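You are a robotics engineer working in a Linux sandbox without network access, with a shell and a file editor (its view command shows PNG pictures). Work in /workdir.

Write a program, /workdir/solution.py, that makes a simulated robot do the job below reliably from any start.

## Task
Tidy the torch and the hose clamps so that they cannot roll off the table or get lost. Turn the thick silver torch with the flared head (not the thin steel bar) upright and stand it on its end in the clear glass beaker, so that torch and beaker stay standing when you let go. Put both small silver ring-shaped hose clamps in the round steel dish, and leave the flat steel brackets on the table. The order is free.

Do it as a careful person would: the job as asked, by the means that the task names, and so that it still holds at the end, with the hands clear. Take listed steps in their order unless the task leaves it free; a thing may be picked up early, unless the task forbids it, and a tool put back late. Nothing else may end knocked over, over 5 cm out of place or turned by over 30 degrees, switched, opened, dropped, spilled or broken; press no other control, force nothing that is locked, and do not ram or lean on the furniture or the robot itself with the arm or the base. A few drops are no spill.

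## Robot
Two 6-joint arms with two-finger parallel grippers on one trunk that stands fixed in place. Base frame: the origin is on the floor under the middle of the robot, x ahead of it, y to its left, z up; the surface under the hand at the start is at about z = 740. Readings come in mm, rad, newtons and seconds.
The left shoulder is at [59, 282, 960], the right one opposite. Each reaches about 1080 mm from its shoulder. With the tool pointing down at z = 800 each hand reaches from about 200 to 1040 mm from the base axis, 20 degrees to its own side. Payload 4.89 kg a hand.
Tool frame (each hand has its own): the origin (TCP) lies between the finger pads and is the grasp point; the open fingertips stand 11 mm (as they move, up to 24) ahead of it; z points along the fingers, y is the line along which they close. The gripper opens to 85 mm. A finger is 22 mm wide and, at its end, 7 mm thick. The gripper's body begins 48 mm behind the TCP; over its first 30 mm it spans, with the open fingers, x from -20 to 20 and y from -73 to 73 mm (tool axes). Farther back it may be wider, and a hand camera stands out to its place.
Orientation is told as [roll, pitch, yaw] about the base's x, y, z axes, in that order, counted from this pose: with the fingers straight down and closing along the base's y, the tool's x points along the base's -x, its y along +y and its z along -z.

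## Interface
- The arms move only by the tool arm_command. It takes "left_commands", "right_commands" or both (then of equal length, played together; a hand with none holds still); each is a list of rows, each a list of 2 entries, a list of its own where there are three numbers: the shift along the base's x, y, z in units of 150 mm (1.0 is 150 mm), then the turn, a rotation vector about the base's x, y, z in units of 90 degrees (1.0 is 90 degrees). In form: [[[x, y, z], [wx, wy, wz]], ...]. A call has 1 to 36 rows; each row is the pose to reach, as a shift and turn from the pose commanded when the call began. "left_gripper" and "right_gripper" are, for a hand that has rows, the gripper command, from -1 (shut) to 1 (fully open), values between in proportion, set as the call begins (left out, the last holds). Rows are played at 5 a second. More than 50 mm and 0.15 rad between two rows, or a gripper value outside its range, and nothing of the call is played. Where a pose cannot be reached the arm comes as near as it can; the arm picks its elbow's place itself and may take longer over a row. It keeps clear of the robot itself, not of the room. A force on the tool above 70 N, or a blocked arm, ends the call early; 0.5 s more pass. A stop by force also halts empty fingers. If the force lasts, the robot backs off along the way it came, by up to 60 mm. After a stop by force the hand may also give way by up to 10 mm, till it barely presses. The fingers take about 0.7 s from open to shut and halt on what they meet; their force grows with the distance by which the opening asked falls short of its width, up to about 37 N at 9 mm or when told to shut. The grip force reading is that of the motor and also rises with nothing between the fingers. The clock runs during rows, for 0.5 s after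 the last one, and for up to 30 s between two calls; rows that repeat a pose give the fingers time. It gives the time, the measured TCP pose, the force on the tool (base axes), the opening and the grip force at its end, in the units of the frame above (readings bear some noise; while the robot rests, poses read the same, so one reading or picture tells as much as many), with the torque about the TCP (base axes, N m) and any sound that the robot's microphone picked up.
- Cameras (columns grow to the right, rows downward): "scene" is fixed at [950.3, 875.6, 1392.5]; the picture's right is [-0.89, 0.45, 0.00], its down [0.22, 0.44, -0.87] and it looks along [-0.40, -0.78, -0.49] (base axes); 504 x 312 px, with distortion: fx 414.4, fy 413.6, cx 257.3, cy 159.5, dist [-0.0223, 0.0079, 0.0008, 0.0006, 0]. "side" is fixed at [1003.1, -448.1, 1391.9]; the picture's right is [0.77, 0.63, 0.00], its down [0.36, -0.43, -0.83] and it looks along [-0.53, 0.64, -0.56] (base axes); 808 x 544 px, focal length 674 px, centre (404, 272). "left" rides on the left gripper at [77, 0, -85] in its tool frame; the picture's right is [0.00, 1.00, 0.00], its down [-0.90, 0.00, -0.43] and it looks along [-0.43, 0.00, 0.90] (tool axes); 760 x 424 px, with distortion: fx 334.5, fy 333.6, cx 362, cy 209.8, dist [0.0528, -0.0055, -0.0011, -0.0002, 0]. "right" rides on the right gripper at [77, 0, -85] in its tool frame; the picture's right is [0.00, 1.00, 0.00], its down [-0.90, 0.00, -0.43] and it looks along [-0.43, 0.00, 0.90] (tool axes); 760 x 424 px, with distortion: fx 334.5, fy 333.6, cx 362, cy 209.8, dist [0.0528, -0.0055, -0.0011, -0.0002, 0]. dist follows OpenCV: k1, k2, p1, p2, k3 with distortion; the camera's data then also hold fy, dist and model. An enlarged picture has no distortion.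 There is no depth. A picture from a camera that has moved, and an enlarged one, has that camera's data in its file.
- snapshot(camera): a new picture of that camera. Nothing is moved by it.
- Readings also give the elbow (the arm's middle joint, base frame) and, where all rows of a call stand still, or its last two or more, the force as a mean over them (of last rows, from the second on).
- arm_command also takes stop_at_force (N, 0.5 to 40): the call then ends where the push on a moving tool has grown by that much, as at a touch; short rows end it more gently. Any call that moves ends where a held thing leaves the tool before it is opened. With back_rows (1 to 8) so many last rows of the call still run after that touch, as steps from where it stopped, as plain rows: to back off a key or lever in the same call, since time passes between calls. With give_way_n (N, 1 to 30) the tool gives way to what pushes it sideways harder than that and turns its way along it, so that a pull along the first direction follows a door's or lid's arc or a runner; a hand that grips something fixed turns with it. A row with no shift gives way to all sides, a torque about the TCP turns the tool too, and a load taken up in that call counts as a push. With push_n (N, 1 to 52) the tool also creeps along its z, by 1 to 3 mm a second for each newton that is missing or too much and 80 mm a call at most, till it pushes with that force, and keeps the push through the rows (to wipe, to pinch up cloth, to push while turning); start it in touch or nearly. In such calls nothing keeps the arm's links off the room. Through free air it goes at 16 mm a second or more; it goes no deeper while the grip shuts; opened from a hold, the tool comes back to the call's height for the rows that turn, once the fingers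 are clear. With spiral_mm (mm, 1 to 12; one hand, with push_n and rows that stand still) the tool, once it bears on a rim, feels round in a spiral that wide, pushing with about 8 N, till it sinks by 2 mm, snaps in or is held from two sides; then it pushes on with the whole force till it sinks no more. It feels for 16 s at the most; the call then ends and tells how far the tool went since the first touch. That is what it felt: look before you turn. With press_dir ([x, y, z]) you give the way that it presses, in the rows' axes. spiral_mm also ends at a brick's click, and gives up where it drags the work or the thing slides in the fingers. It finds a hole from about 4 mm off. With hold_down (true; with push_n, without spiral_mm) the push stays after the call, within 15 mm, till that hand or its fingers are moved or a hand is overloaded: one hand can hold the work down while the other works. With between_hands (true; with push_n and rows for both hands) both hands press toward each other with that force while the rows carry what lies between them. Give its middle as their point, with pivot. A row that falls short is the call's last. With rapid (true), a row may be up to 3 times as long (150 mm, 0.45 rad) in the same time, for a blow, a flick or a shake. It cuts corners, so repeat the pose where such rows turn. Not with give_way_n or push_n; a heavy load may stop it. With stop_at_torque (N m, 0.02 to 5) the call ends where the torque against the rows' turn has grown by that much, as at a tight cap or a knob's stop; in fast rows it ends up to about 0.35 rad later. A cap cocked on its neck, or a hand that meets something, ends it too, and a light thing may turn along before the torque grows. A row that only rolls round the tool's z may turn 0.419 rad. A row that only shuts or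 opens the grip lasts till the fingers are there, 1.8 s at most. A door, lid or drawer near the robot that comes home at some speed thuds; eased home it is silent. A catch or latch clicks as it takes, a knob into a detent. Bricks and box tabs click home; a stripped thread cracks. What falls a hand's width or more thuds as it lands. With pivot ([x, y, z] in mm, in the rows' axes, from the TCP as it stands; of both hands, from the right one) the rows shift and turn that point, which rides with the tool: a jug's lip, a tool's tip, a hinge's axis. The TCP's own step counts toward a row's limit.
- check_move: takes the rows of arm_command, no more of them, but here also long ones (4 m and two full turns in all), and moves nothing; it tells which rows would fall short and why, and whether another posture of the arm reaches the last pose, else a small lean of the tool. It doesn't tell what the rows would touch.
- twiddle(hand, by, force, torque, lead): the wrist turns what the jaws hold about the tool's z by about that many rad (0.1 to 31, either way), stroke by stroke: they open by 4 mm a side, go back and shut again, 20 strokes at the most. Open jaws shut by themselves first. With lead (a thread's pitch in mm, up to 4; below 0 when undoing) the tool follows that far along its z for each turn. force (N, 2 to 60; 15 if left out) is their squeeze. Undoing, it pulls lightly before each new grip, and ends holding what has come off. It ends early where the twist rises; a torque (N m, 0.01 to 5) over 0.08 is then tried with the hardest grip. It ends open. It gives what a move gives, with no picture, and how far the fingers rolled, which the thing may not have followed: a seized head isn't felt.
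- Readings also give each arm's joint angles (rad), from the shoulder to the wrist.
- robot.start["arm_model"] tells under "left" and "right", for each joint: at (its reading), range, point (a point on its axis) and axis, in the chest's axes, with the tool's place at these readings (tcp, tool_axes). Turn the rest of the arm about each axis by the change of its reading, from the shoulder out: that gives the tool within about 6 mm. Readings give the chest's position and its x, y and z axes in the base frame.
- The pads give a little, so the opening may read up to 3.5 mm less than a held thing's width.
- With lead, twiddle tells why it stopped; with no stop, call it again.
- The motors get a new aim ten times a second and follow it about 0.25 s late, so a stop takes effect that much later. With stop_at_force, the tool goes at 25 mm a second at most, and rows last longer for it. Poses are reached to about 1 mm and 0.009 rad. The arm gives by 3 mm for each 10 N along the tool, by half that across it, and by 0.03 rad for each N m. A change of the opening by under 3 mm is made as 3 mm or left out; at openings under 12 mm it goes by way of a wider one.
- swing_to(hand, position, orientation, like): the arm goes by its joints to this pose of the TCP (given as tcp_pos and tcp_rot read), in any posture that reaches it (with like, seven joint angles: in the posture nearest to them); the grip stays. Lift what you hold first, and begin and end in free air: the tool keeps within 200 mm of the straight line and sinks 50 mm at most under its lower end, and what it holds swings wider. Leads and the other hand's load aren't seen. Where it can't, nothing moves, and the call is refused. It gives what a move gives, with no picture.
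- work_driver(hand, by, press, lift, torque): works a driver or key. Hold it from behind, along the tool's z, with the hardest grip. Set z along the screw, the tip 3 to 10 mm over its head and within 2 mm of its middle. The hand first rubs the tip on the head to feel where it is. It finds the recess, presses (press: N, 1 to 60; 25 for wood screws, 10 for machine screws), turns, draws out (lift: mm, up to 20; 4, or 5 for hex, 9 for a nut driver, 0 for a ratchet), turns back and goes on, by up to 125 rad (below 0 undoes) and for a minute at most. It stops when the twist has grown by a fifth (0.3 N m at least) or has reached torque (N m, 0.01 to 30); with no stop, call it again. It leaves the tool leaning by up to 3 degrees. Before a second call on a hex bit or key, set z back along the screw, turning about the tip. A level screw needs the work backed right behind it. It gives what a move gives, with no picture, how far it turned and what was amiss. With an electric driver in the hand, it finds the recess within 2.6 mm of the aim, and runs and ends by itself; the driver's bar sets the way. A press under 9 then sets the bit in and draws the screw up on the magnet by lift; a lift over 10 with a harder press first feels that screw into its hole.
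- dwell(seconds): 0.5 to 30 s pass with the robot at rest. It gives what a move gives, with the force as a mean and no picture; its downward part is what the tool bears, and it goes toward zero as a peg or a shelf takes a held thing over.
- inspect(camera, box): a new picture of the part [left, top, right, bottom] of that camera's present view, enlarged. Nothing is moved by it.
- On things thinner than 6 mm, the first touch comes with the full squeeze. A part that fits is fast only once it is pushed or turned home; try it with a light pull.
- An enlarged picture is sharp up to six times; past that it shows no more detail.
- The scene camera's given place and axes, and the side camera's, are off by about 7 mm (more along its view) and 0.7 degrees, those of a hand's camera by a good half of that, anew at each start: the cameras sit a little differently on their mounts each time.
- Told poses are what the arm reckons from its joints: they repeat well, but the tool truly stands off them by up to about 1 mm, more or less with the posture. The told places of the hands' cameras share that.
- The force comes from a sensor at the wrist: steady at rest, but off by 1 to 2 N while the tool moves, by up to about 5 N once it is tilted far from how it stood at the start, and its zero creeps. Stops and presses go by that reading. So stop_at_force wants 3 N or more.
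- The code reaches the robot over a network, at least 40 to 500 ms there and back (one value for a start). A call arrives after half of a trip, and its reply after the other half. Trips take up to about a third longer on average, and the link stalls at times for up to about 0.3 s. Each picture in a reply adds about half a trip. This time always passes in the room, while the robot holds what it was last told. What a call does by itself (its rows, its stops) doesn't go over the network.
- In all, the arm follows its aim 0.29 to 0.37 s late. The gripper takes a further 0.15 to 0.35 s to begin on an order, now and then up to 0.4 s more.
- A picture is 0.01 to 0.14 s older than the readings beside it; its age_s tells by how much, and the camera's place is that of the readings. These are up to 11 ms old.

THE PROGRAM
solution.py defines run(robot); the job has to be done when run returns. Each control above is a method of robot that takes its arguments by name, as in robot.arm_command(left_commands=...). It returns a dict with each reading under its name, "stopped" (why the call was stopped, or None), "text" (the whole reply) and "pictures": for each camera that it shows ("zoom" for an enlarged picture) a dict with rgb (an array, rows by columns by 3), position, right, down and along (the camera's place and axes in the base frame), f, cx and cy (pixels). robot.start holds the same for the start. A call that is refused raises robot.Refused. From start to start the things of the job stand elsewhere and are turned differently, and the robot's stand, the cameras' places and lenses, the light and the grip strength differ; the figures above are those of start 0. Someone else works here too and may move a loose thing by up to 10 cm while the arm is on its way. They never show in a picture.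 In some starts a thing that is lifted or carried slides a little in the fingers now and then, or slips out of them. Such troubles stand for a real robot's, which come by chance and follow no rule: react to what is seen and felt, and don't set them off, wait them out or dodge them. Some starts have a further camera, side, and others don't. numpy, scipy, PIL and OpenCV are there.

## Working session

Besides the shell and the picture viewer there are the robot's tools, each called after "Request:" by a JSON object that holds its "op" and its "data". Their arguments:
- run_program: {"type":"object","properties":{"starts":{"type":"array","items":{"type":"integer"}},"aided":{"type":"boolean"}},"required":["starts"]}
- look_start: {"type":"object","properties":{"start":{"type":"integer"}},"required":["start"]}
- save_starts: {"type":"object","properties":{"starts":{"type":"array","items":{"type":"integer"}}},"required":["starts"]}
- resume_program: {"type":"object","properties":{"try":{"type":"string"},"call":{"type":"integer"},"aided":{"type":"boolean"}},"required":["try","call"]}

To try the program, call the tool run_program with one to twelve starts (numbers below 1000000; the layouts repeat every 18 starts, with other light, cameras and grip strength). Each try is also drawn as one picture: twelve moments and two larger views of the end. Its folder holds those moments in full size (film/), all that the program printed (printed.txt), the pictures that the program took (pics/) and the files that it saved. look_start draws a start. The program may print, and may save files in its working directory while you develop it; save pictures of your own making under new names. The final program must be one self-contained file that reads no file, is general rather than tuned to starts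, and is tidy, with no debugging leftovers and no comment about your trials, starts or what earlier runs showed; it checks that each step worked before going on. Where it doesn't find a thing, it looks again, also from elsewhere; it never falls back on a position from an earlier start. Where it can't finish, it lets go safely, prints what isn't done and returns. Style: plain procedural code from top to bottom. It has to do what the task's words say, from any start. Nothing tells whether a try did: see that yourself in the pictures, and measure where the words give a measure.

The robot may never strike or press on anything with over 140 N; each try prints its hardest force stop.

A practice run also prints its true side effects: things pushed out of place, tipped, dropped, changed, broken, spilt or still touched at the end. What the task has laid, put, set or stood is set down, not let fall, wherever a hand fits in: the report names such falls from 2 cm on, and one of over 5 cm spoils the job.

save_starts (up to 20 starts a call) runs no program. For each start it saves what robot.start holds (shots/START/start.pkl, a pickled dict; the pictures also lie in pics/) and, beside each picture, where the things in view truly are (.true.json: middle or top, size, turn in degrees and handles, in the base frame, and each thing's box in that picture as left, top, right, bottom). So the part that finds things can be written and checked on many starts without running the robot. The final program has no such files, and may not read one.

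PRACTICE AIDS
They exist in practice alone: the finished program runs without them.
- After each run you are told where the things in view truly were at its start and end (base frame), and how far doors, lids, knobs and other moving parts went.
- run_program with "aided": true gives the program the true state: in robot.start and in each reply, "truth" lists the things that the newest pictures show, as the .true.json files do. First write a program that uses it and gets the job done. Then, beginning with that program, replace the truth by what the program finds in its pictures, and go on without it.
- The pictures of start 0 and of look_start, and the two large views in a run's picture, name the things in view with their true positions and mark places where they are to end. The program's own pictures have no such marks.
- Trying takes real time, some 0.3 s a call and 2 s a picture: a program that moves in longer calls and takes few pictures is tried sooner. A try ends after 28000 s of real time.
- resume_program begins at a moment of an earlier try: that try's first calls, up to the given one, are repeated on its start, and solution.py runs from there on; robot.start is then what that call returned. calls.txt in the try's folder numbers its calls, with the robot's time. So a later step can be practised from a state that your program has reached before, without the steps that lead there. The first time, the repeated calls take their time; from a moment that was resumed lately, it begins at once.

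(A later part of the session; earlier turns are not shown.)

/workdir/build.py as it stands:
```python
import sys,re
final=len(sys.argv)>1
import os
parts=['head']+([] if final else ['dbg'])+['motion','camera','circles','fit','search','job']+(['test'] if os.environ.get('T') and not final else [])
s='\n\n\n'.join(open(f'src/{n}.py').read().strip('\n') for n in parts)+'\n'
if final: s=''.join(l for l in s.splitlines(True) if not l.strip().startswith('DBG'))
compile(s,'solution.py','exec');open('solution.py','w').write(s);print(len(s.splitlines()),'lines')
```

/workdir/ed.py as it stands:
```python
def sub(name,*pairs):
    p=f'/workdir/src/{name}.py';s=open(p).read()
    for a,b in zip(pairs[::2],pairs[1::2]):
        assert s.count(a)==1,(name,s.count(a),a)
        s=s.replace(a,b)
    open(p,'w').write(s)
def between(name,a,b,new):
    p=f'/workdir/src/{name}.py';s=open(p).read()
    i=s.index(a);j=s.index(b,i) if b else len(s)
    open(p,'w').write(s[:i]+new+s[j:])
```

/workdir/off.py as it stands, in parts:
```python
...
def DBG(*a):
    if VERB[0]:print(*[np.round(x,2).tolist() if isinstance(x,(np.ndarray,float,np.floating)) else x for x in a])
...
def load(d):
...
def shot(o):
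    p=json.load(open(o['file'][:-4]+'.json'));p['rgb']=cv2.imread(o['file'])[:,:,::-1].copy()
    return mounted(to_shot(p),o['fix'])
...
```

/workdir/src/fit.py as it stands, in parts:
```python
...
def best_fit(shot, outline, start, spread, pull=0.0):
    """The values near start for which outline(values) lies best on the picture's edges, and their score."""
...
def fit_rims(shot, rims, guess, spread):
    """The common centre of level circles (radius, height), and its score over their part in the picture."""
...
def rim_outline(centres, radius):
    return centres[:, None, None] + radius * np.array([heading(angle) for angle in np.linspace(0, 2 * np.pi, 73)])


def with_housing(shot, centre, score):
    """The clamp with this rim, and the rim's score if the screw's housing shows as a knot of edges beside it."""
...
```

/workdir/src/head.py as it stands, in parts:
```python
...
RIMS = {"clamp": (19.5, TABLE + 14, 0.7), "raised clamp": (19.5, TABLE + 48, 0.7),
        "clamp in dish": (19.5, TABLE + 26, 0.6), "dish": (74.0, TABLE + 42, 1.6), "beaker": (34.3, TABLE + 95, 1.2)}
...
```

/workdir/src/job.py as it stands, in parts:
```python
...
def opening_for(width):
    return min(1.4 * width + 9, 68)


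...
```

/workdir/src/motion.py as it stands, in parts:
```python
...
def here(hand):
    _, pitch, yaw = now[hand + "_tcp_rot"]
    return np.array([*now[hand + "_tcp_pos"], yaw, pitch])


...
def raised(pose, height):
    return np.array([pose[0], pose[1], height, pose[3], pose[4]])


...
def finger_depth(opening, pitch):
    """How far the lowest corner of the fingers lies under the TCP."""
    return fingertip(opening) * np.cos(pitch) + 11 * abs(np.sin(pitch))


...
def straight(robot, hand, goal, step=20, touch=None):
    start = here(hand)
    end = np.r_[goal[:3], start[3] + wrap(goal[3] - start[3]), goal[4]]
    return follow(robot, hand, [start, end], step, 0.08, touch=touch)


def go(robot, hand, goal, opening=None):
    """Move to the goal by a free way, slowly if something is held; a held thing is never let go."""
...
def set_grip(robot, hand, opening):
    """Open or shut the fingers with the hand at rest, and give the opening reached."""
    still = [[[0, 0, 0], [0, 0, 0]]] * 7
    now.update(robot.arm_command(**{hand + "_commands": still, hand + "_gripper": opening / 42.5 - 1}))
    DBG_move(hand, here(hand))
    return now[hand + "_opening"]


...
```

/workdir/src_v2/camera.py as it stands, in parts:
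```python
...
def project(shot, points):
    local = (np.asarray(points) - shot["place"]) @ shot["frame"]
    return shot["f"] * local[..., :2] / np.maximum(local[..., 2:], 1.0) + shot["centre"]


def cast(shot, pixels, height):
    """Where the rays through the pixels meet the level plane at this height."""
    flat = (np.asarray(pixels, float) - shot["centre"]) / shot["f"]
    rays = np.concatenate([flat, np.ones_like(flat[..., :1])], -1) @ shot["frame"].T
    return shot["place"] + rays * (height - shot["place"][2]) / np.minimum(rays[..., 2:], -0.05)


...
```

```bash
cd /workdir; cat > cl.py <<'E'
import sys,re
for d in sys.argv[2:]:
    print('==',d); n=0; lastpic=''
    L=open(f'runs/{d}/dbg.txt').read().splitlines(); on=False; out=[]
    for i,l in enumerate(L):
        w=l.split()
        if w[1]=='pic': pic=w[2]; tr=re.findall(r"\(' clamp', (\[[^\]]*\]), ([-\d.]+), ([-\d.]+)\)",l)
        if w[1]=='DROPPED': on=True; out.append(l[:60])
        if not on: continue
        if w[1]=='clamp' and w[2]!='grip':
            c=eval(re.findall(r'\[[^\]]*\]',l)[0]); r=l.split(' rim ')[1].split()
            near=[t for t in tr if max(abs(a-b) for a,b in zip(eval(t[0])[:2],c))<25]
            if near and abs(c[2]-766)>.01: out.append(f"  p{pic} {[round(x) for x in c]} d{w[5]} rim {r[0]} h {r[2]} l {r[4]} {r[5][:3]} T{near[0]}".replace("'",''))
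            elif float(r[0])>.58 and abs(c[2]-766)>.01: out.append(f"  p{pic} FALSE {[round(x) for x in c]} rim {r[0]} h {r[2]} l {r[4]} {r[5][:3]}")
        elif w[1:3]==['clamp','grip']: out.append(' '+l[:90])
        elif w[1]=='mv' and 'stopped' in l: out.append('   STOP '+' '.join(re.findall(r'\[[^\]]*\]',l)[:3])+(' LEFT' if 'left the tool' in l else ''))
        elif w[1]=='mv' and 0<=float(l.split(' o ')[1].split()[0])<52 and float(L[i-1].split(' o ')[1].split()[0] if ' mv ' in L[i-1] else 0)>float(l.split(' o ')[1].split()[0])+4 and eval(re.findall(r'\[[^\]]*\]',l)[1])[2]<835: out.append('   shut '+l.split(' o ')[1].split()[0])
        elif w[1]=='touched': out.append(' '+l)
    print('\n'.join(out[:int(sys.argv[1])]))
E
python cl.py 60 015_start13 015_start4 015_start7
```

```text
== 015_start13
98.3 DROPPED 0.15 [-141.81, 31.74] [[[869.0, 304.0, 750.0], 
  p25 FALSE [877, 308, 754] rim 0.87 h 0.6000000238418579 l 1.17 96.
 115.1 clamp grip left [876.86, 307.91, 768.91, 1.4, 0.0] 41 True 5.92
  p26 FALSE [877, 308, 754] rim 0.72 h 0.6499999761581421 l 0.96 113
   shut 41.2
136.3 DROPPED 0.56 [-135.64, 28.54] [[[915.0, 288.0, 749.0],
  p37 FALSE [798, 298, 754] rim 0.62 h 0.7900000214576721 l 0.81 75.
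 162.6 clamp grip left [798.49, 297.85, 768.91, 0.49, 0.0] 41 True 9.9
  p47 FALSE [799, 300, 754] rim 0.61 h 0.7599999904632568 l 0.84 19.
 180.3 clamp grip left [798.7, 299.59, 768.91, 0.41, 0.0] 41 True 7.69
  p56 FALSE [798, 300, 754] rim 0.85 h 0.7200000286102295 l 0.76 92.
 198.7 clamp grip left [797.77, 299.52, 768.91, 0.35, 0.0] 41 True 6.97
  p65 FALSE [797, 300, 754] rim 0.86 h 0.7699999809265137 l 0.8 86.
 214.4 clamp grip left [797.22, 299.55, 768.91, -0.13, 0.0] 41 True 4.58
  p74 FALSE [797, 300, 754] rim 0.85 h 0.7699999809265137 l 0.8 82.
 231.8 clamp grip left [797.11, 299.8, 768.91, 0.35, 0.0] 41 True 6.63
  p83 FALSE [797, 300, 754] rim 0.85 h 0.7699999809265137 l 0.81 95.
  p84 FALSE [911, 280, 754] rim 0.63 h 0.6399999856948853 l 0.89 100
 248.0 clamp grip left [899.61, 300.65, 770.98, 0.52, 0.0] 13 True 17.83
 253.7 clamp grip left [897.74, 301.31, 782.03, 0.24, 0.0] 13 True 27.61
  p88 FALSE [912, 280, 754] rim 0.85 h 0.6299999952316284 l 0.9 106
 262.6 clamp grip left [907.02, 284.13, 771.4, -0.64, -0.38] 41 True -1.53
  p91 FALSE [801, 302, 767] rim 0.82 h 0.7900000214576721 l 0.78 24.
  p92 FALSE [912, 280, 754] rim 0.79 h 0.6399999856948853 l 0.92 103
 272.6 clamp grip left [902.01, 301.34, 770.98, 0.45, 0.0] 13 True 16.89
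   shut 0.0
  p95 FALSE [916, 280, 754] rim 0.82 h 0.6399999856948853 l 0.92 106
 298.8 clamp grip left [906.14, 300.89, 770.98, 0.45, 0.0] 13 True 12.87
  p96 FALSE [918, 280, 754] rim 0.59 h 0.6200000047683716 l 0.84 88.
   shut 11.6
   STOP [513.0, 442.6, 773.98, 0.52, 0.0] [513.3, 442.8, 786.0] [1.1, -0.1, 1.2]
 333.6 touched 786.0 780.98
  p104 FALSE [801, 302, 767] rim 0.86 h 0.7900000214576721 l 0.78 30.
  p105 FALSE [801, 302, 767] rim 0.86 h 0.7799999713897705 l 0.78 32.
  p122 FALSE [798, 300, 754] rim 0.82 h 0.800000011920929 l 0.8 77.
  p123 FALSE [798, 300, 754] rim 0.83 h 0.7900000214576721 l 0.79 77.
  p128 FALSE [797, 300, 754] rim 0.73 h 0.7799999713897705 l 0.91 68.
  p130 FALSE [797, 300, 754] rim 0.74 h 0.7900000214576721 l 0.91 77.
  p149 FALSE [796, 300, 754] rim 0.61 h 0.8100000023841858 l 0.77 69.
  p152 FALSE [796, 300, 754] rim 0.6 h 0.8100000023841858 l 0.74 78.
  p155 FALSE [796, 297, 754] rim 0.64 h 0.7599999904632568 l 0.73 85.
  p158 FALSE [796, 297, 754] rim 0.67 h 0.75 l 0.73 73.
  p167 FALSE [800, 300, 763] rim 0.79 h 0.7799999713897705 l 0.8 29.
  p169 FALSE [800, 300, 762] rim 0.81 h 0.7699999809265137 l 0.78 31.
== 015_start4
96.2 DROPPED 0.35 [-106.88, 20.16] [[[935.0, 227.0, 750.0], 
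  p25 FALSE [943, 229, 754] rim 0.91 h 0.6800000071525574 l 0.81 117
 113.2 clamp grip left [939.96, 225.44, 770.99, 0.87, -0.26] 41 True 6.24
  p26 FALSE [943, 229, 754] rim 0.83 h 0.7099999785423279 l 0.94 114
   shut 41.6
134.5 DROPPED 0.38 [-144.71, -29.94] [[[668.0, 166.0, 746.0]
  p31 FALSE [956, 143, 754] rim 0.78 h 0.7099999785423279 l 0.83 105
 150.0 clamp grip left [949.14, 120.74, 772.27, -0.17, -0.14] 13 True -10.51
  p32 FALSE [957, 143, 754] rim 0.7 h 0.6700000166893005 l 0.96 79.
   shut 13.3
   STOP [548.19, 161.12, 880.0, -0.26, -0.14] [547.7, 161.6, 879.8] [-0.6, 0.0, 0.1] LEFT
  p42 FALSE [661, 160, 754] rim 0.92 h 0.5699999928474426 l 0.84 155
 200.4 clamp grip left [660.84, 160.09, 768.91, 0.0, 0.0] 41 True 41.7
  p43 FALSE [661, 161, 754] rim 0.77 h 0.5299999713897705 l 0.73 117
   shut 41.3
220.0 DROPPED 0.8 [95.08, -23.5] [[[594.0, 73.0, 746.0], 106
  p49 FALSE [601, 73, 754] rim 0.8 h 0.5899999737739563 l 0.87 97.
 234.0 clamp grip left [601.3, 73.36, 768.91, -1.12, 0.0] 41 True 50.79
  p50 FALSE [602, 73, 754] rim 0.78 h 0.5699999928474426 l 0.72 81.
   shut 41.3
256.9 DROPPED 0.25 [-94.83, 33.42] [[[853.0, 169.0, 753.0], 
  p102 FALSE [833, 170, 807] rim 0.59 h 0.7699999809265137 l 0.24 38.
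== 015_start7
94.6 DROPPED 0.85 [76.54, 18.0] [[[819.0, 304.0, 750.0], -90
  p27 FALSE [935, 272, 810] rim 0.93 h 0.8500000238418579 l 0.39 51.
 111.9 clamp grip left [935.28, 272.09, 824.73, 0.28, 0.0] 41 True 10.73
  p30 FALSE [827, 309, 754] rim 0.86 h 0.6299999952316284 l 0.94 95.
 120.8 clamp grip left [826.73, 308.77, 768.91, 1.4, 0.0] 41 True 11.33
  p31 FALSE [827, 308, 754] rim 0.76 h 0.6600000262260437 l 0.9 111
   shut 41.1
142.5 DROPPED 0.7 [-35.63, -199.92] [[[819.0, 51.0, 789.0], 
  p37 FALSE [827, 53, 793] rim 0.96 h 0.7400000095367432 l 0.76 114
 163.3 clamp grip left [816.67, 32.03, 809.55, -0.45, 0.0] 13 True -4.45
  p38 FALSE [828, 53, 794] rim 0.97 h 0.6700000166893005 l 0.32 108
   shut 12.7
   STOP [482.1, 618.5, 773.98, -0.52, 0.0] [481.8, 617.8, 780.6] [-1.0, -0.2, 2.4]
 199.0 touched 780.6 780.98
  p61 FALSE [957, 324, 810] rim 0.97 h 0.8899999856948853 l 0.46 39.
 233.0 clamp grip left [957.16, 323.67, 824.87, -1.12, 0.0] 41 True 10.87
  p62 FALSE [956, 322, 811] rim 0.96 h 0.7200000286102295 l 0.19 15.
  p64 FALSE [956, 321, 810] rim 0.96 h 0.699999988079071 l 0.16 144
 242.5 clamp grip left [955.93, 320.96, 825.14, 0.76, 0.0] 41 True 11.14
  p65 FALSE [955, 323, 811] rim 0.96 h 0.8100000023841858 l 0.31 111
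 248.2 clamp grip left [955.15, 323.04, 825.85, -0.85, 0.0] 41 True 11.85
  p66 FALSE [955, 322, 811] rim 0.97 h 0.7200000286102295 l 0.25 107
   shut 48.4
268.4 DROPPED 0.23 [-114.95, -23.74] [[[484.0, 636.0, 760.0]
  p91 FALSE [727, 182, 754] rim 0.75 h 0.6200000047683716 l 0.82 26.
 303.3 clamp grip left [726.45, 184.79, 770.22, -1.47, -0.14] 41 True 2.78
  p92 FALSE [728, 182, 754] rim 0.59 h 0.7300000190734863 l 0.66 25.
 309.1 clamp grip left [727.97, 184.69, 770.22, -1.39, -0.14] 41 True 6.46
   shut 42.1
326.2 DROPPED 0.57 [-136.99, 30.14] [[[484.0, 636.0, 760.0],
  p101 FALSE [789, 243, 754] rim 0.91 h 0.6700000166893005 l 0.94 93.
 342.7 clamp grip left [789.48, 242.86, 768.91, 0.0, 0.0] 41 True 7.13
  p102 FALSE [788, 241, 754] rim 0.8 h 0.6200000047683716 l 0.83 83.
   shut 41.6
   STOP [446.9, 661.7, 771.91, -0.52, -0.0] [446.7, 661.2, 783.0] [-0.4, -0.1, 0.8]
 376.1 touched 783.0 778.91
```

```bash
cd /workdir; mkdir -p v; cat mont.py; python - <<'E'
import cv2,glob,os,numpy as np
def pics(d): return sorted(glob.glob(f'runs/{d}/pics/*_zoom.png'),key=lambda f:int(os.path.basename(f).split('_')[0]))
T=[]
for d,ns in (('015_start13',[37,38,56,57,91,104]),('015_start4',[51,52,53,100,101,102])):
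    P=pics(d)
    for n in ns:
        im=cv2.resize(cv2.imread(P[n-1]),(494,276),interpolation=cv2.INTER_AREA); cv2.putText(im,f'{d[9:]}/{n}',(2,16),0,.6,(0,255,255),2); T.append(im)
cv2.imwrite('v/a.png',np.vstack([np.hstack(T[i:i+3]) for i in range(0,len(T),3)]))
E
grep -A3 -E 'pic (38|57|66|75) ' runs/015_start13/dbg.txt | grep -E 'lifted|clamp' | cut -c1-140; grep DROPPED runs/015_start{13,4}/dbg.txt | cut -c1-200; grep -E 'pic (5[1-9]|6[0-4]) |glance clamp ' runs/015_start4/dbg.txt | awk '$1>256 && $1<290' | cut -c1-230
```

```text
import sys
from PIL import Image,ImageDraw
out,cols,scale,*fs=sys.argv[1:];cols=int(cols);scale=float(scale)
W,H=int(760*scale),int(424*scale)
im=Image.new('RGB',(W*cols,H*((len(fs)+cols-1)//cols)))
for i,f in enumerate(fs):
    a=Image.open(f).convert('RGB');a.thumbnail((W,H)) if a.width>W or a.height>H else None
    ImageDraw.Draw(a).text((4,4),f.replace('runs/','').replace('pics/',''),fill=(255,0,0))
    im.paste(a,((i%cols)*W,(i//cols)*H))
im.save(out)
167.9   pic 38 left [798.0, 298.0, 754.0, 4.0] [['torch', [623.0, -160.0, 762.0], 114.0, 0], ['beaker', [449.0, -227.0, 787.0], -145.0, 0], 
167.9 lifted [-1.85, 0.1, 7.41] 0.52 0.45
167.9 clamp [793.35, 296.28, 761.41] 4.19 rim 0.52 housing 0.6800000071525574 light 0.78 12.369999885559082
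203.5   pic 57 left [798.0, 300.0, 754.0, 3.0] [['torch', [623.0, -160.0, 762.0], 114.0, 0], ['beaker', [449.0, -227.0, 787.0], -145.0, 0], 
203.5 lifted [-0.86, -1.49, 6.84] 0.5 0.45
203.5 clamp [793.69, 296.89, 760.84] 4.19 rim 0.5 housing 0.699999988079071 light 0.77 12.890000343322754
220.5   pic 66 left [797.0, 300.0, 754.0, 3.0] [['torch', [623.0, -160.0, 762.0], 114.0, 0], ['beaker', [449.0, -227.0, 787.0], -145.0, 0], 
220.5 lifted [-1.46, -2.21, 17.28] 0.51 0.43
220.5 clamp [787.14, 298.49, 771.28] 4.33 rim 0.51 housing 0.75 light 0.77 20.56999969482422
237.2   pic 75 left [797.0, 300.0, 754.0, 3.0] [['torch', [623.0, -160.0, 762.0], 114.0, 0], ['beaker', [449.0, -227.0, 787.0], -145.0, 0], 
237.2 lifted [-0.37, -1.97, 6.67] 0.48 0.43
237.2 clamp [793.63, 296.68, 760.67] 4.19 rim 0.48 housing 0.7099999785423279 light 0.78 12.949999809265137
runs/015_start13/dbg.txt:98.3 DROPPED 0.15 [-141.81, 31.74] [[[869.0, 304.0, 750.0], -90.0, 0], [[796.0, 291.0, 754.0], -162.0, 162]]
runs/015_start13/dbg.txt:136.3 DROPPED 0.56 [-135.64, 28.54] [[[915.0, 288.0, 749.0], 123.0, 10], [[796.0, 291.0, 754.0], -162.0, 162]]
runs/015_start4/dbg.txt:96.2 DROPPED 0.35 [-106.88, 20.16] [[[935.0, 227.0, 750.0], -113.0, 0], [[949.0, 139.0, 750.0], -90.0, 0]]
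runs/015_start4/dbg.txt:134.5 DROPPED 0.38 [-144.71, -29.94] [[[668.0, 166.0, 746.0], -11.0, 180], [[949.0, 139.0, 750.0], -90.0, 0]]
runs/015_start4/dbg.txt:220.0 DROPPED 0.8 [95.08, -23.5] [[[594.0, 73.0, 746.0], 106.0, 180], [[517.0, 190.0, 760.0], -136.0, 180]]
runs/015_start4/dbg.txt:256.9 DROPPED 0.25 [-94.83, 33.42] [[[853.0, 169.0, 753.0], -79.0, 90], [[517.0, 190.0, 760.0], -136.0, 180]]
265.7   pic 51 left [529.0, 186.0, 782.0] [['torch', [590.0, -206.0, 762.0], 87.0, 0], ['beaker', [434.0, -528.0, 787.0], 7.0, 0], [' clamp', [853.0, 169.0, 753.0], -79.0, 90], ['s dish', [530.0, 185.0, 761.0], 107.0, 0], [' clamp
265.7   pic 52 left [529.0, 186.0, 782.0, 0.0] [['torch', [590.0, -206.0, 762.0], 87.0, 0], ['beaker', [434.0, -528.0, 787.0], 7.0, 0], [' clamp', [853.0, 169.0, 753.0], -79.0, 90], ['s dish', [530.0, 185.0, 761.0], 107.0, 0], [' 
268.4   pic 53 left [529.0, 186.0, 782.0, 0.0] [['torch', [590.0, -206.0, 762.0], 87.0, 0], ['beaker', [434.0, -528.0, 787.0], 7.0, 0], [' clamp', [853.0, 169.0, 753.0], -79.0, 90], ['s dish', [530.0, 185.0, 761.0], 107.0, 0], [' 
268.4 glance clamp in dish [[0.6499999761581421, [513.75, 198.59, 766.0, 0.0]]]
268.4   pic 54 left [514.0, 199.0, 766.0, 0.0] [['torch', [590.0, -206.0, 762.0], 87.0, 0], ['beaker', [434.0, -528.0, 787.0], 7.0, 0], [' clamp', [853.0, 169.0, 753.0], -79.0, 90], ['s dish', [530.0, 185.0, 761.0], 107.0, 0], [' 
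273.3   pic 55 left [830.0, 243.0, 754.0] [['torch', [590.0, -206.0, 762.0], 87.0, 0], ['beaker', [434.0, -528.0, 787.0], 7.0, 0], [' clamp', [853.0, 169.0, 753.0], -79.0, 90], ['s dish', [530.0, 185.0, 761.0], 107.0, 0], [' clamp
273.3 glance clamp [[0.44999998807907104, [799.1, 201.72, 788.0, 0.0]], [0.4399999976158142, [804.7, 136.62, 788.0, 0.0]], [0.41999998688697815, [806.8, 160.42, 788.0, 0.0]], [0.4000000059604645, [810.45, 111.97, 754.0, 0.0]], [0.
273.3   pic 56 left [799.0, 202.0, 788.0, 0.0] [['torch', [590.0, -206.0, 762.0], 87.0, 0], ['beaker', [434.0, -528.0, 787.0], 7.0, 0], [' clamp', [853.0, 169.0, 753.0], -79.0, 90], ['s dish', [530.0, 185.0, 761.0], 107.0, 0], [' 
273.3   pic 57 left [805.0, 137.0, 788.0, 0.0] [['torch', [590.0, -206.0, 762.0], 87.0, 0], ['beaker', [434.0, -528.0, 787.0], 7.0, 0], [' clamp', [853.0, 169.0, 753.0], -79.0, 90], ['s dish', [530.0, 185.0, 761.0], 107.0, 0], [' 
273.3   pic 58 left [807.0, 160.0, 788.0, 0.0] [['torch', [590.0, -206.0, 762.0], 87.0, 0], ['beaker', [434.0, -528.0, 787.0], 7.0, 0], [' clamp', [853.0, 169.0, 753.0], -79.0, 90], ['s dish', [530.0, 185.0, 761.0], 107.0, 0], [' 
273.3   pic 59 left [810.0, 112.0, 754.0, 0.0] [['torch', [590.0, -206.0, 762.0], 87.0, 0], ['beaker', [434.0, -528.0, 787.0], 7.0, 0], [' clamp', [853.0, 169.0, 753.0], -79.0, 90], ['s dish', [530.0, 185.0, 761.0], 107.0, 0], [' 
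273.3   pic 60 left [985.0, 288.0, 788.0, 0.0] [['torch', [590.0, -206.0, 762.0], 87.0, 0], ['beaker', [434.0, -528.0, 787.0], 7.0, 0], [' clamp', [853.0, 169.0, 753.0], -79.0, 90], ['s dish', [530.0, 185.0, 761.0], 107.0, 0], [' 
280.2   pic 61 left [870.0, 293.0, 754.0] [['torch', [590.0, -206.0, 762.0], 87.0, 0], ['beaker', [434.0, -528.0, 787.0], 7.0, 0], [' clamp', [853.0, 169.0, 753.0], -79.0, 90], ['s dish', [530.0, 185.0, 761.0], 107.0, 0], [' clamp
280.2 glance clamp [[0.4300000071525574, [994.77, 397.65, 754.0, 0.0]], [0.41999998688697815, [799.37, 201.08, 788.0, 0.0]], [0.38999998569488525, [812.07, 136.55, 754.0, 0.0]], [0.38999998569488525, [805.67, 138.08, 788.0, 0.0]],
280.2   pic 62 left [995.0, 398.0, 754.0, 0.0] [['torch', [590.0, -206.0, 762.0], 87.0, 0], ['beaker', [434.0, -528.0, 787.0], 7.0, 0], [' clamp', [853.0, 169.0, 753.0], -79.0, 90], ['s dish', [530.0, 185.0, 761.0], 107.0, 0], [' 
280.2   pic 63 left [799.0, 201.0, 788.0, 0.0] [['torch', [590.0, -206.0, 762.0], 87.0, 0], ['beaker', [434.0, -528.0, 787.0], 7.0, 0], [' clamp', [853.0, 169.0, 753.0], -79.0, 90], ['s dish', [530.0, 185.0, 761.0], 107.0, 0], [' 
280.2   pic 64 left [812.0, 137.0, 754.0, 0.0] [['torch', [590.0, -206.0, 762.0], 87.0, 0], ['beaker', [434.0, -528.0, 787.0], 7.0, 0], [' clamp', [853.0, 169.0, 753.0], -79.0, 90], ['s dish', [530.0, 185.0, 761.0], 107.0, 0], [' 
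286.1 glance clamp [[0.49000000953674316, [803.79, 150.96, 788.0, 0.0]], [0.4300000071525574, [807.75, 199.61, 754.0, 0.0]], [0.4099999964237213, [989.99, 146.76, 788.0, 0.0]], [0.38999998569488525, [799.59, 188.06, 788.0, 0.0]], 
```

View /workdir/v/a.png

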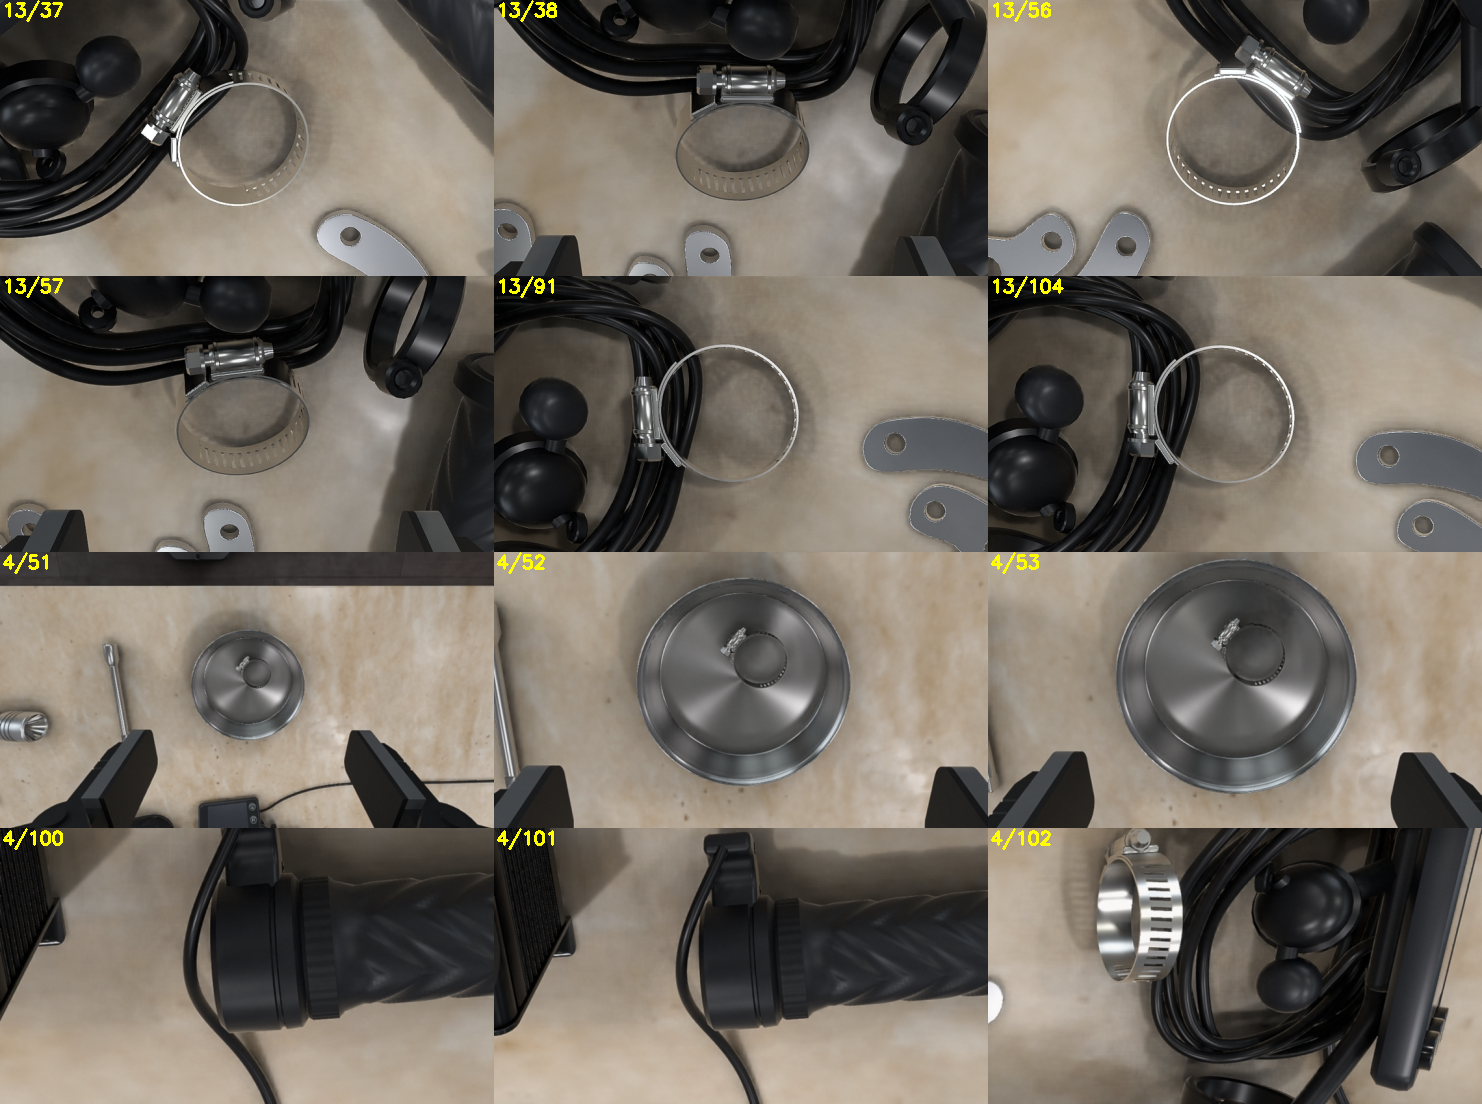

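```bash
cd /workdir; awk '$1>=150 && $1<=182' runs/015_start4/dbg.txt | grep -v ' pic ' | cut -c1-260; echo; grep -h 'left the tool' runs/0*/dbg.txt | awk '{print $1}' | wc -l; for f in runs/0*/dbg.txt; do grep -B3 'left the tool' $f | grep ' mv ' | python3 -c "
import sys,re
L=sys.stdin.read().splitlines()
for i,l in enumerate(L):
    if 'left the tool' in l:
        g=re.findall(r'\[[^\]]*\]',l); row=re.findall(r'row (\d+)',l)[0]
        print('$f'[5:-8], g[0][:24], g[1], 'row',row)
"; done
```

```text
150.0   mv left [763.99, 147.41, 974.3, 1.12, 0.15] [763.7, 147.3, 974.3] F [0.3, -0.2, -0.2] o 85.0  
150.0 glance clamp [[0.7300000190734863, [955.63, 143.44, 754.0, 0.0]], [0.6100000143051147, [662.33, 160.94, 754.0, 0.0]], [0.5600000023841858, [680.19, 152.44, 788.0, 0.0]], [0.5199999809265137, [803.39, 150.34, 788.0, 0.0]], [0.4300000071525574, [814.23, 15
150.0 lifted [0.24, 0.06, 2.82] 0.82 0.78
150.0 clamp [955.89, 143.42, 754.0] 4.54 rim 0.78 housing 0.7099999785423279 light 0.83 105.62000274658203
150.0 clamp grip left [949.14, 120.74, 772.27, -0.17, -0.14] 13 True -10.51
150.0 check every row is in reach [0.14, 0.67, 0.0, 1.1, 1.72, 1.43, 1.25]
156.1   mv left [949.14, 120.74, 832.27, -0.17, -0.14] [948.7, 120.7, 832.5] F [-0.7, -0.3, -0.5] o 66.5  
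156.1 lifted [0.83, -0.17, 2.63] 0.85 0.7
156.1 clamp [956.78, 143.28, 754.0] 4.54 rim 0.7 housing 0.6700000166893005 light 0.96 79.18000030517578
156.1 go left [950.03, 120.61, 817.27, -0.17, -0.14] 3
158.0   mv left [950.03, 120.61, 817.27, -0.17, -0.14] [950.3, 121.1, 817.6] F [-0.5, -0.5, 0.5] o 27.3  
161.3   mv left [950.03, 120.61, 772.27, -0.17, -0.14] [950.0, 120.8, 771.8] F [-0.5, 0.1, -0.2] o 27.3  
164.1   mv left [950.0, 120.8, 771.8, -0.18, -0.14] [950.0, 120.8, 771.8] F [-0.4, 0.3, 0.1] o 13.3  
166.7   mv left [950.0, 120.8, 860.0, -0.18, -0.14] [950.5, 120.4, 860.9] F [-0.2, -0.4, -0.7] o 12.2  
166.7 spot [548.19, 161.12, 782.27, -0.26, -0.14]
166.7 go left [548.19, 161.12, 880.0, -0.26, -0.14] 3
171.4   mv left [548.19, 161.12, 880.0, -0.26, -0.14] [547.7, 161.6, 879.8] F [-0.6, 0.0, 0.1] o 0.0 stopped in row 21 (left hand): the held thing left the tool; the commanded pose is now the 
174.0   mv left [547.7, 161.5, 879.7, -0.26, -0.14] [547.7, 161.5, 879.7] F [-0.3, 0.0, -0.3] o 25.9  
175.8   mv left [547.7, 161.5, 900.0, -0.26, -0.14] [547.8, 161.1, 900.6] F [-0.7, 0.0, -1.0] o 25.9  
175.8 go left [496.87, 186.07, 1002.3, 0.0, 0.15] 3
179.0   mv left [496.87, 186.07, 1002.3, -0.0, 0.15] [496.7, 186.2, 1002.1] F [1.2, 0.1, -0.2] o 85.0  
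179.0 glance dish [[0.6800000071525574, [530.48, 185.64, 782.0, 0.0]]]
179.0 dish [528.85, 186.28] 0.76
179.0 go left [520.19, 185.96, 925.76, 0.0, 0.15] 3
181.7   mv left [520.19, 185.96, 925.76, -0.0, 0.15] [520.4, 186.1, 925.5] F [0.5, 0.3, -0.3] o 85.0  
181.7 glance clamp in dish [[0.6499999761581421, [513.84, 198.51, 766.0, 0.0]]]
181.7 clamp [513.58, 198.8, 766.0] 4.05 rim 0.79 housing 0.6100000143051147 light 0.72 106.37999725341797
181.7 go left [526.02, 178.09, 925.76, 1.2, 0.15] 3

22
006_start108 [876.6, 208.4, 860.0, 1. [876.9, 208.7, 817.1] row 5
006_start108 [438.6, 31.0, 880.0, 0.8 [438.1, 31.2, 873.6] row 9
006_start110 [906.2, 194.5, 860.0, 1. [906.5, 194.6, 836.8] row 7
006_start110 [479.2, -88.5, 880.0, -2 [479.1, -88.7, 821.8] row 6
006_start110 [478.5, -89.5, 880.0, -2 [478.4, -89.6, 865.1] row 9
006_start111 [419.4, -147.0, 880.0, 2 [419.6, -146.9, 880.3] row 11
006_start114 [906.7, 242.6, 860.0, 1. [906.8, 242.1, 859.9] row 10
007_start121 [633.68, -238.38, 980.1, [672.6, -276.2, 979.9] row 9
007_start125 [453.1, -147.5, 880.0, - [452.9, -147.5, 820.2] row 5
007_start125 [452.3, -148.2, 880.0, - [452.0, -148.4, 830.4] row 6
007_start125 [449.4, -151.3, 880.0, - [449.6, -151.2, 840.9] row 7
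008_start129 [877.0, 258.5, 860.0, 1. [877.1, 258.4, 821.1] row 6
008_start132 [876.0, 309.9, 860.0, 1. [875.9, 309.7, 830.6] row 6
008_start132 [576.1, -223.6, 880.0, 2 [575.8, -223.9, 844.8] row 7
009_start12 [685.6, -221.0, 880.0, 0 [685.4, -221.0, 862.9] row 8
011_start216022 [954.5, 145.1, 860.0, -1 [954.9, 145.2, 841.7] row 6
011_start216022 [950.8, 159.8, 860.0, 0. [951.4, 159.6, 839.3] row 6
011_start216022 [513.66, 159.03, 880.0,  [784.0, 166.0, 880.0] row 10
011_start660034 [661.5, -50.7, 880.0, -1 [661.4, -50.8, 879.6] row 10
011_start771037 [612.5, 120.6, 880.0, -0 [612.4, 120.8, 820.9] row 5
011_start94016 [476.5, -92.5, 880.0, -2 [476.7, -92.8, 838.3] row 7
015_start4 [548.19, 161.12, 880.0,  [547.7, 161.6, 879.8] row 21
```

```bash
cd /workdir; python - <<'E'
from ed import sub, between
between('fit', 'def measure_clamp(shot', 'def measure_dish',
'''def measure_clamp(shot, guess):
    """The clamp near the guess; the size and shape of its rim tell whether it lies or leans on something."""
    radius, height, _ = RIMS["clamp"]
    start = cast(shot, project(shot, guess[:3]), height)
    level, score = fit_rims(shot, [(radius, height)], start, 8)
    steps = np.array([[1, 0, 0], [0, 1, 0], (shot["place"] - start) / (shot["place"][2] - height)])

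    def outline(tries):
        tilts = Rotation.from_rotvec(np.c_[tries[:, 3:], np.zeros(len(tries))]).inv().as_matrix()
        return [(start + tries[:, :3] @ steps)[:, None, None] + rim_outline(np.zeros((1, 3)), radius) @ tilts[:, None]]

    fits = [best_fit(shot, outline, [0, 0, rise, 0, 0], spread, 0.01)
            for rise, spread in ((28, [7, 7, 28, 0.05, 0.05]), (8, [5, 5, 10, 0.45, 0.45]))]
    change, propped = max(fits, key=lambda fit: fit[1])
    DBG("lifted", change, propped, score)
    if change[2] > 5 and propped > max(score + 0.04, 0.68):
        return with_housing(shot, start + change[:3] @ steps, propped)
    return with_housing(shot, np.r_[level, height], score)


''')
E
cat > t_reg.py <<'E'
import off
from off import *
from multiprocessing import Pool
def one(d):
    out=[]; L=[]
    off.DBG=lambda *a:L.append(a)
    for o in load(d):
        ls=[l for l in o['after'] if l.split()[1]=='clamp' and ' rim ' in l]
        if not ls: continue
        g=np.array(eval(re.findall(r'\[[^\]]*\]',o['line'])[0]))
        if abs(g[2]-766)<.1 and 'lifted' not in ''.join(o['after'][:1]): continue
        tr=[(np.array(eval(a)),float(c)) for a,b,c in re.findall(r"\[' clamp', (\[[^\]]*\]), ([-\d.]+), ([-\d.]+)\]",o['line'])]
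        s=shot(o); L.clear(); t0=time.process_time()
        t,sc=measure_clamp(s,np.r_[g[:3],0]); dt=time.process_time()-t0
        near=[x for x in tr if np.linalg.norm(x[0][:2]-t[:2])<18]
        ch,pr,lv=L[0][1:]
        out.append((d[4:],o['n'],bool(near) if tr else None,round(float(sc),2),t[:3].round().tolist(),ch[2:].round(2).tolist(),round(float(pr),2),round(float(lv),2),round(float(L[1][6]),2),round(float(L[1][8]),2),round(float(L[1][9])),(near[0][0].tolist(),near[0][1]) if near else '',round(dt,1)))
    return out
if __name__=='__main__':
    ds=[os.path.basename(os.path.dirname(f)) for a in sys.argv[1:] for f in sorted(glob.glob(f'runs/{a}/dbg.txt'))]
    R=sum(Pool(2).map(one,ds,1),[])
    import pickle; pickle.dump(R,open('reg.pkl','wb'))
    print(len(R),'time',np.mean([r[-1] for r in R]))
    print('junk propped top',sorted([r[6] for r in R if r[2] is False])[-12:])
    for r in R:
        if (r[2] is False and r[3]>.5) or (r[2] and (r[3]<.6 or r[4][2]!=754)) or (r[2] is None and (r[3]<.6 or r[4][2]!=754)): print(*r[:-1])
E
OMP_NUM_THREADS=1 timeout 570 python t_reg.py '015_*' '008_*' '011_*'
```

```text
339 time 0.30973451327433627
junk propped top [0.62, 0.62, 0.63, 0.63, 0.64, 0.66, 0.67, 0.67, 0.68, 0.69, 0.71, 0.77]
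start13 32 True 0.44 [911.0, 281.0, 754.0] [4.47, -0.06, 0.17] 0.84 0.44 0.62 0.82 92 ([915.0, 288.0, 749.0], 10.0)
start13 34 True 0.45 [911.0, 281.0, 754.0] [-5.66, -0.03, 0.1] 0.71 0.45 0.62 0.81 96 ([915.0, 288.0, 749.0], 10.0)
start13 38 True 0.88 [797.0, 299.0, 760.0] [6.38, -0.2, 0.25] 0.88 0.45 0.79 0.8 22 ([796.0, 291.0, 754.0], 162.0)
start13 40 True 0.84 [797.0, 300.0, 762.0] [8.3, -0.18, 0.24] 0.84 0.51 0.78 0.87 34 ([796.0, 291.0, 754.0], 162.0)
start13 44 True 0.5 [911.0, 281.0, 754.0] [3.92, -0.03, 0.18] 0.84 0.5 0.62 0.84 83 ([915.0, 288.0, 749.0], 10.0)
start13 46 True 0.58 [912.0, 281.0, 754.0] [0.59, -0.03, 0.17] 0.92 0.58 0.6 0.88 93 ([915.0, 288.0, 749.0], 10.0)
start13 48 True 0.86 [798.0, 300.0, 760.0] [5.63, -0.21, 0.24] 0.86 0.44 0.79 0.8 23 ([796.0, 291.0, 754.0], 162.0)
start13 50 True 0.85 [797.0, 300.0, 763.0] [8.67, -0.2, 0.24] 0.85 0.53 0.78 0.85 59 ([796.0, 291.0, 754.0], 162.0)
start13 57 True 0.89 [797.0, 299.0, 761.0] [6.81, -0.21, 0.25] 0.89 0.45 0.77 0.79 35 ([796.0, 291.0, 754.0], 162.0)
start13 59 True 0.81 [797.0, 300.0, 763.0] [8.97, -0.18, 0.25] 0.81 0.49 0.77 0.86 41 ([796.0, 291.0, 754.0], 162.0)
start13 61 True 0.51 [911.0, 281.0, 754.0] [4.66, -0.04, 0.19] 0.84 0.51 0.61 0.86 82 ([915.0, 288.0, 749.0], 10.0)
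start13 66 True 0.86 [798.0, 300.0, 759.0] [5.16, -0.2, 0.23] 0.86 0.43 0.78 0.81 50 ([796.0, 291.0, 754.0], 162.0)
start13 70 True 0.83 [797.0, 300.0, 762.0] [8.34, -0.19, 0.25] 0.83 0.5 0.78 0.87 34 ([796.0, 291.0, 754.0], 162.0)
start13 71 True 0.5 [911.0, 281.0, 754.0] [1.9, -0.03, 0.17] 0.84 0.5 0.61 0.86 85 ([915.0, 288.0, 749.0], 10.0)
start13 75 True 0.87 [797.0, 300.0, 760.0] [6.0, -0.2, 0.24] 0.87 0.43 0.79 0.81 40 ([796.0, 291.0, 754.0], 162.0)
start13 77 True 0.81 [797.0, 300.0, 763.0] [8.98, -0.2, 0.25] 0.81 0.47 0.78 0.87 34 ([796.0, 291.0, 754.0], 162.0)
start13 80 True 0.52 [911.0, 281.0, 754.0] [1.74, -0.02, 0.18] 0.84 0.52 0.6 0.86 90 ([915.0, 288.0, 749.0], 10.0)
start13 85 True 0.47 [914.0, 281.0, 754.0] [3.26, -0.02, 0.19] 0.86 0.47 0.65 0.84 93 ([915.0, 288.0, 749.0], 10.0)
start13 86 True 0.51 [911.0, 280.0, 754.0] [1.41, -0.02, 0.16] 0.83 0.51 0.62 0.86 91 ([915.0, 288.0, 749.0], 10.0)
start13 88 True 0.91 [912.0, 282.0, 760.0] [5.53, -0.04, 0.21] 0.91 0.85 0.63 0.9 105 ([915.0, 288.0, 749.0], 10.0)
start13 89 True 0.5 [911.0, 280.0, 754.0] [2.57, -0.03, 0.18] 0.83 0.5 0.61 0.91 98 ([915.0, 288.0, 749.0], 10.0)
start13 91 True 0.91 [800.0, 301.0, 763.0] [8.79, -0.2, 0.07] 0.91 0.65 0.78 0.78 23 ([796.0, 291.0, 754.0], 162.0)
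start13 93 True 0.47 [911.0, 280.0, 754.0] [1.32, -0.04, 0.17] 0.85 0.47 0.63 0.83 92 ([915.0, 288.0, 749.0], 10.0)
start13 96 True 0.59 [918.0, 280.0, 754.0] [2.44, -0.04, 0.16] 0.88 0.59 0.62 0.84 89 ([919.0, 287.0, 748.0], 10.0)
start13 104 True 0.91 [800.0, 301.0, 763.0] [8.98, -0.15, 0.06] 0.91 0.66 0.79 0.78 30 ([796.0, 291.0, 754.0], 162.0)
start13 105 True 0.91 [800.0, 301.0, 764.0] [9.64, -0.17, 0.04] 0.91 0.71 0.78 0.78 33 ([796.0, 291.0, 754.0], 162.0)
start13 123 True 0.92 [798.0, 300.0, 759.0] [5.08, -0.15, 0.27] 0.92 0.83 0.78 0.79 71 ([796.0, 291.0, 754.0], 162.0)
start13 138 True 0.81 [796.0, 302.0, 763.0] [9.14, -0.2, 0.24] 0.81 0.41 0.77 0.84 64 ([796.0, 291.0, 754.0], 162.0)
start13 142 True 0.87 [798.0, 300.0, 760.0] [5.74, -0.2, 0.24] 0.87 0.47 0.8 0.87 44 ([796.0, 291.0, 754.0], 162.0)
start13 143 True 0.85 [797.0, 300.0, 762.0] [8.49, -0.21, 0.24] 0.85 0.48 0.81 0.89 44 ([796.0, 291.0, 754.0], 162.0)
start13 164 True 0.39 [799.0, 303.0, 754.0] [2.96, -0.19, 0.22] 0.87 0.39 0.78 0.81 93 ([796.0, 291.0, 754.0], 162.0)
start13 180 True 0.87 [798.0, 299.0, 760.0] [6.34, -0.2, 0.23] 0.87 0.43 0.79 0.89 62 ([796.0, 291.0, 754.0], 162.0)
start4 87 False 0.52 [813.0, 120.0, 754.0] [-3.29, 0.35, -0.01] 0.61 0.52 0.75 0.3 30 
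start4 105 True 0.39 [846.0, 164.0, 754.0] [16.14, -0.27, -0.35] 0.49 0.39 0.59 0.67 42 ([853.0, 169.0, 753.0], 90.0)
start7 27 True 0.93 [935.0, 272.0, 810.0] [55.82, 0.0, 0.0] 0.93 0.43 0.85 0.39 51 ([926.0, 267.0, 807.0], 0.0)
start7 37 True 0.95 [827.0, 53.0, 793.0] [38.9, 0.01, -0.01] 0.95 0.48 0.74 0.76 115 ([819.0, 51.0, 789.0], 0.0)
start7 38 True 0.97 [829.0, 53.0, 793.0] [39.36, 0.0, -0.0] 0.97 0.41 0.68 0.32 109 ([819.0, 51.0, 789.0], 0.0)
start7 61 True 0.96 [957.0, 324.0, 810.0] [55.83, -0.0, -0.0] 0.96 0.46 0.89 0.46 39 ([948.0, 326.0, 807.0], 0.0)
start7 62 True 0.0 [956.0, 322.0, 811.0] [57.02, -0.01, 0.01] 0.96 0.48 0.72 0.19 16 ([948.0, 326.0, 807.0], 0.0)
start7 64 True 0.96 [956.0, 322.0, 811.0] [57.29, -0.03, 0.02] 0.96 0.5 0.71 0.16 144 ([948.0, 326.0, 807.0], 0.0)
start7 65 True 0.96 [955.0, 323.0, 811.0] [57.25, -0.0, 0.0] 0.96 0.46 0.81 0.31 111 ([948.0, 326.0, 807.0], 0.0)
start7 66 True 0.96 [955.0, 322.0, 811.0] [57.49, 0.0, 0.01] 0.96 0.44 0.71 0.25 107 ([948.0, 326.0, 807.0], 0.0)
start7 76 True 0.8 [728.0, 185.0, 761.0] [7.04, -0.5, 0.11] 0.8 0.41 0.62 0.93 24 ([725.0, 188.0, 754.0], 150.0)
start7 79 True 0.83 [729.0, 187.0, 767.0] [13.29, -0.47, 0.0] 0.83 0.51 0.73 0.57 30 ([725.0, 188.0, 754.0], 150.0)
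start7 80 True 0.82 [729.0, 188.0, 768.0] [13.67, -0.45, 0.02] 0.82 0.51 0.73 0.57 34 ([725.0, 188.0, 754.0], 150.0)
start7 91 True 0.91 [728.0, 183.0, 760.0] [5.74, 0.1, 0.09] 0.91 0.75 0.59 0.81 28 ([725.0, 188.0, 754.0], 150.0)
start7 92 True 0.95 [729.0, 184.0, 762.0] [7.61, -0.44, 0.13] 0.95 0.59 0.76 0.65 34 ([725.0, 188.0, 754.0], 150.0)
start7 93 True 0.95 [729.0, 183.0, 760.0] [6.49, -0.51, 0.12] 0.95 0.57 0.72 0.65 36 ([725.0, 188.0, 754.0], 150.0)
start216022 34 None 0.48 [798.0, 233.0, 754.0] [2.74, 0.02, -0.01] 0.54 0.48 0.62 0.37 22 
```

```bash
cd /workdir; python - <<'E'
from ed import sub, between
sub('fit',
'''    if change[2] > 5 and propped > max(score + 0.04, 0.68):
        return with_housing(shot, start + change[:3] @ steps, propped)
''',
'''    if propped > max(score + 0.04, 0.74) and (change[2] > 5 or score < 0.6):
        return with_housing(shot, start + [*change[:2], max(change[2], 0)] @ steps, propped)
''')
sub('head', '(np.pi / 2, 23.5, 13, 3)]', '(np.pi / 2, 23.5, 13, 6.5)]')
sub('job',
'''        grip = np.r_[middle[:2] - pads[:2], clamp[2] - 7.5 + finger_depth(width, pitch), yaw, pitch]
''',
'''        tips = clamp[2] - (7.5 if width > 30 else 10.5)
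        grip = np.r_[middle[:2] - pads[:2], tips + finger_depth(width, pitch), yaw, pitch]
''',
'''    arrived = go(robot, hand, raised(grip, grip[2] + 45), opening_for(width)) and straight(robot, hand, grip, 5, 5)
    if arrived and abs(set_grip(robot, hand, 0) - width - 1) < 7:
''',
'''    if go(robot, hand, raised(grip, grip[2] + 45), opening_for(width)):
        straight(robot, hand, grip, 5, 5)
    arrived = np.linalg.norm(here(hand)[:3] - grip[:3]) < (2.5 if width > 30 else 5.5)
    if arrived and abs(set_grip(robot, hand, 0) - width - 1) < 7:
''')
E
cat > cl.py <<'E'
import sys,re,glob
for d in sorted(sum([glob.glob('runs/'+a) for a in sys.argv[1:]],[])):
    L=open(d+'/dbg.txt').read().splitlines(); out=[]; on=False; pic=0
    for i,l in enumerate(L):
        w=l.split()
        if w[1]=='pic': pic=w[2]
        if w[1]=='DROPPED':
            on=True; nxt=[x for x in L[i:] if ' pic ' in x][0]
            out.append('\n  DROP '+' '.join(f'{a}/{c}' for a,b,c in re.findall(r"(\[[^\[\]]*\]), ([-\d.]+), ([-\d.]+)\]",l)).replace('.0','')+f' p{pic}:')
        if not on: continue
        if w[1:3]==['clamp','grip']: out.append(f"g{l.split('] ')[1].split()[0]}(r{float(w[-1]):.0f},p{pic})")
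        elif w[1]=='mv' and 'left the tool' in l: out.append('LEFT'+re.findall(r'\[[^\]]*\]',l)[1])
        elif w[1]=='mv' and 'stopped' in l and not 'touched' in L[min(i+1,len(L)-1)]:
            g=[eval(x) for x in re.findall(r'\[[^\]]*\]',l)[:2]]; out.append(f'STOP+{g[1][2]-g[0][2]:.0f}')
        elif w[1]=='mv' and ' mv ' in L[i-1] and float(L[i-1].split(' o ')[1].split()[0])>float(l.split(' o ')[1].split()[0])+4 and eval(re.findall(r'\[[^\]]*\]',l)[1])[2]<845 and re.findall(r'\[[^\]]*\]',l)[1]==re.findall(r'\[[^\]]*\]',L[i-1])[1]: out.append('shut'+l.split(' o ')[1].split()[0])
        elif w[1]=='touched': out.append('SET' if 'None' not in l else 'NOTOUCH')
    print(d[5:],L[-1],' '.join(out))
E
T=1 python build.py
```

```text
1339 lines
```

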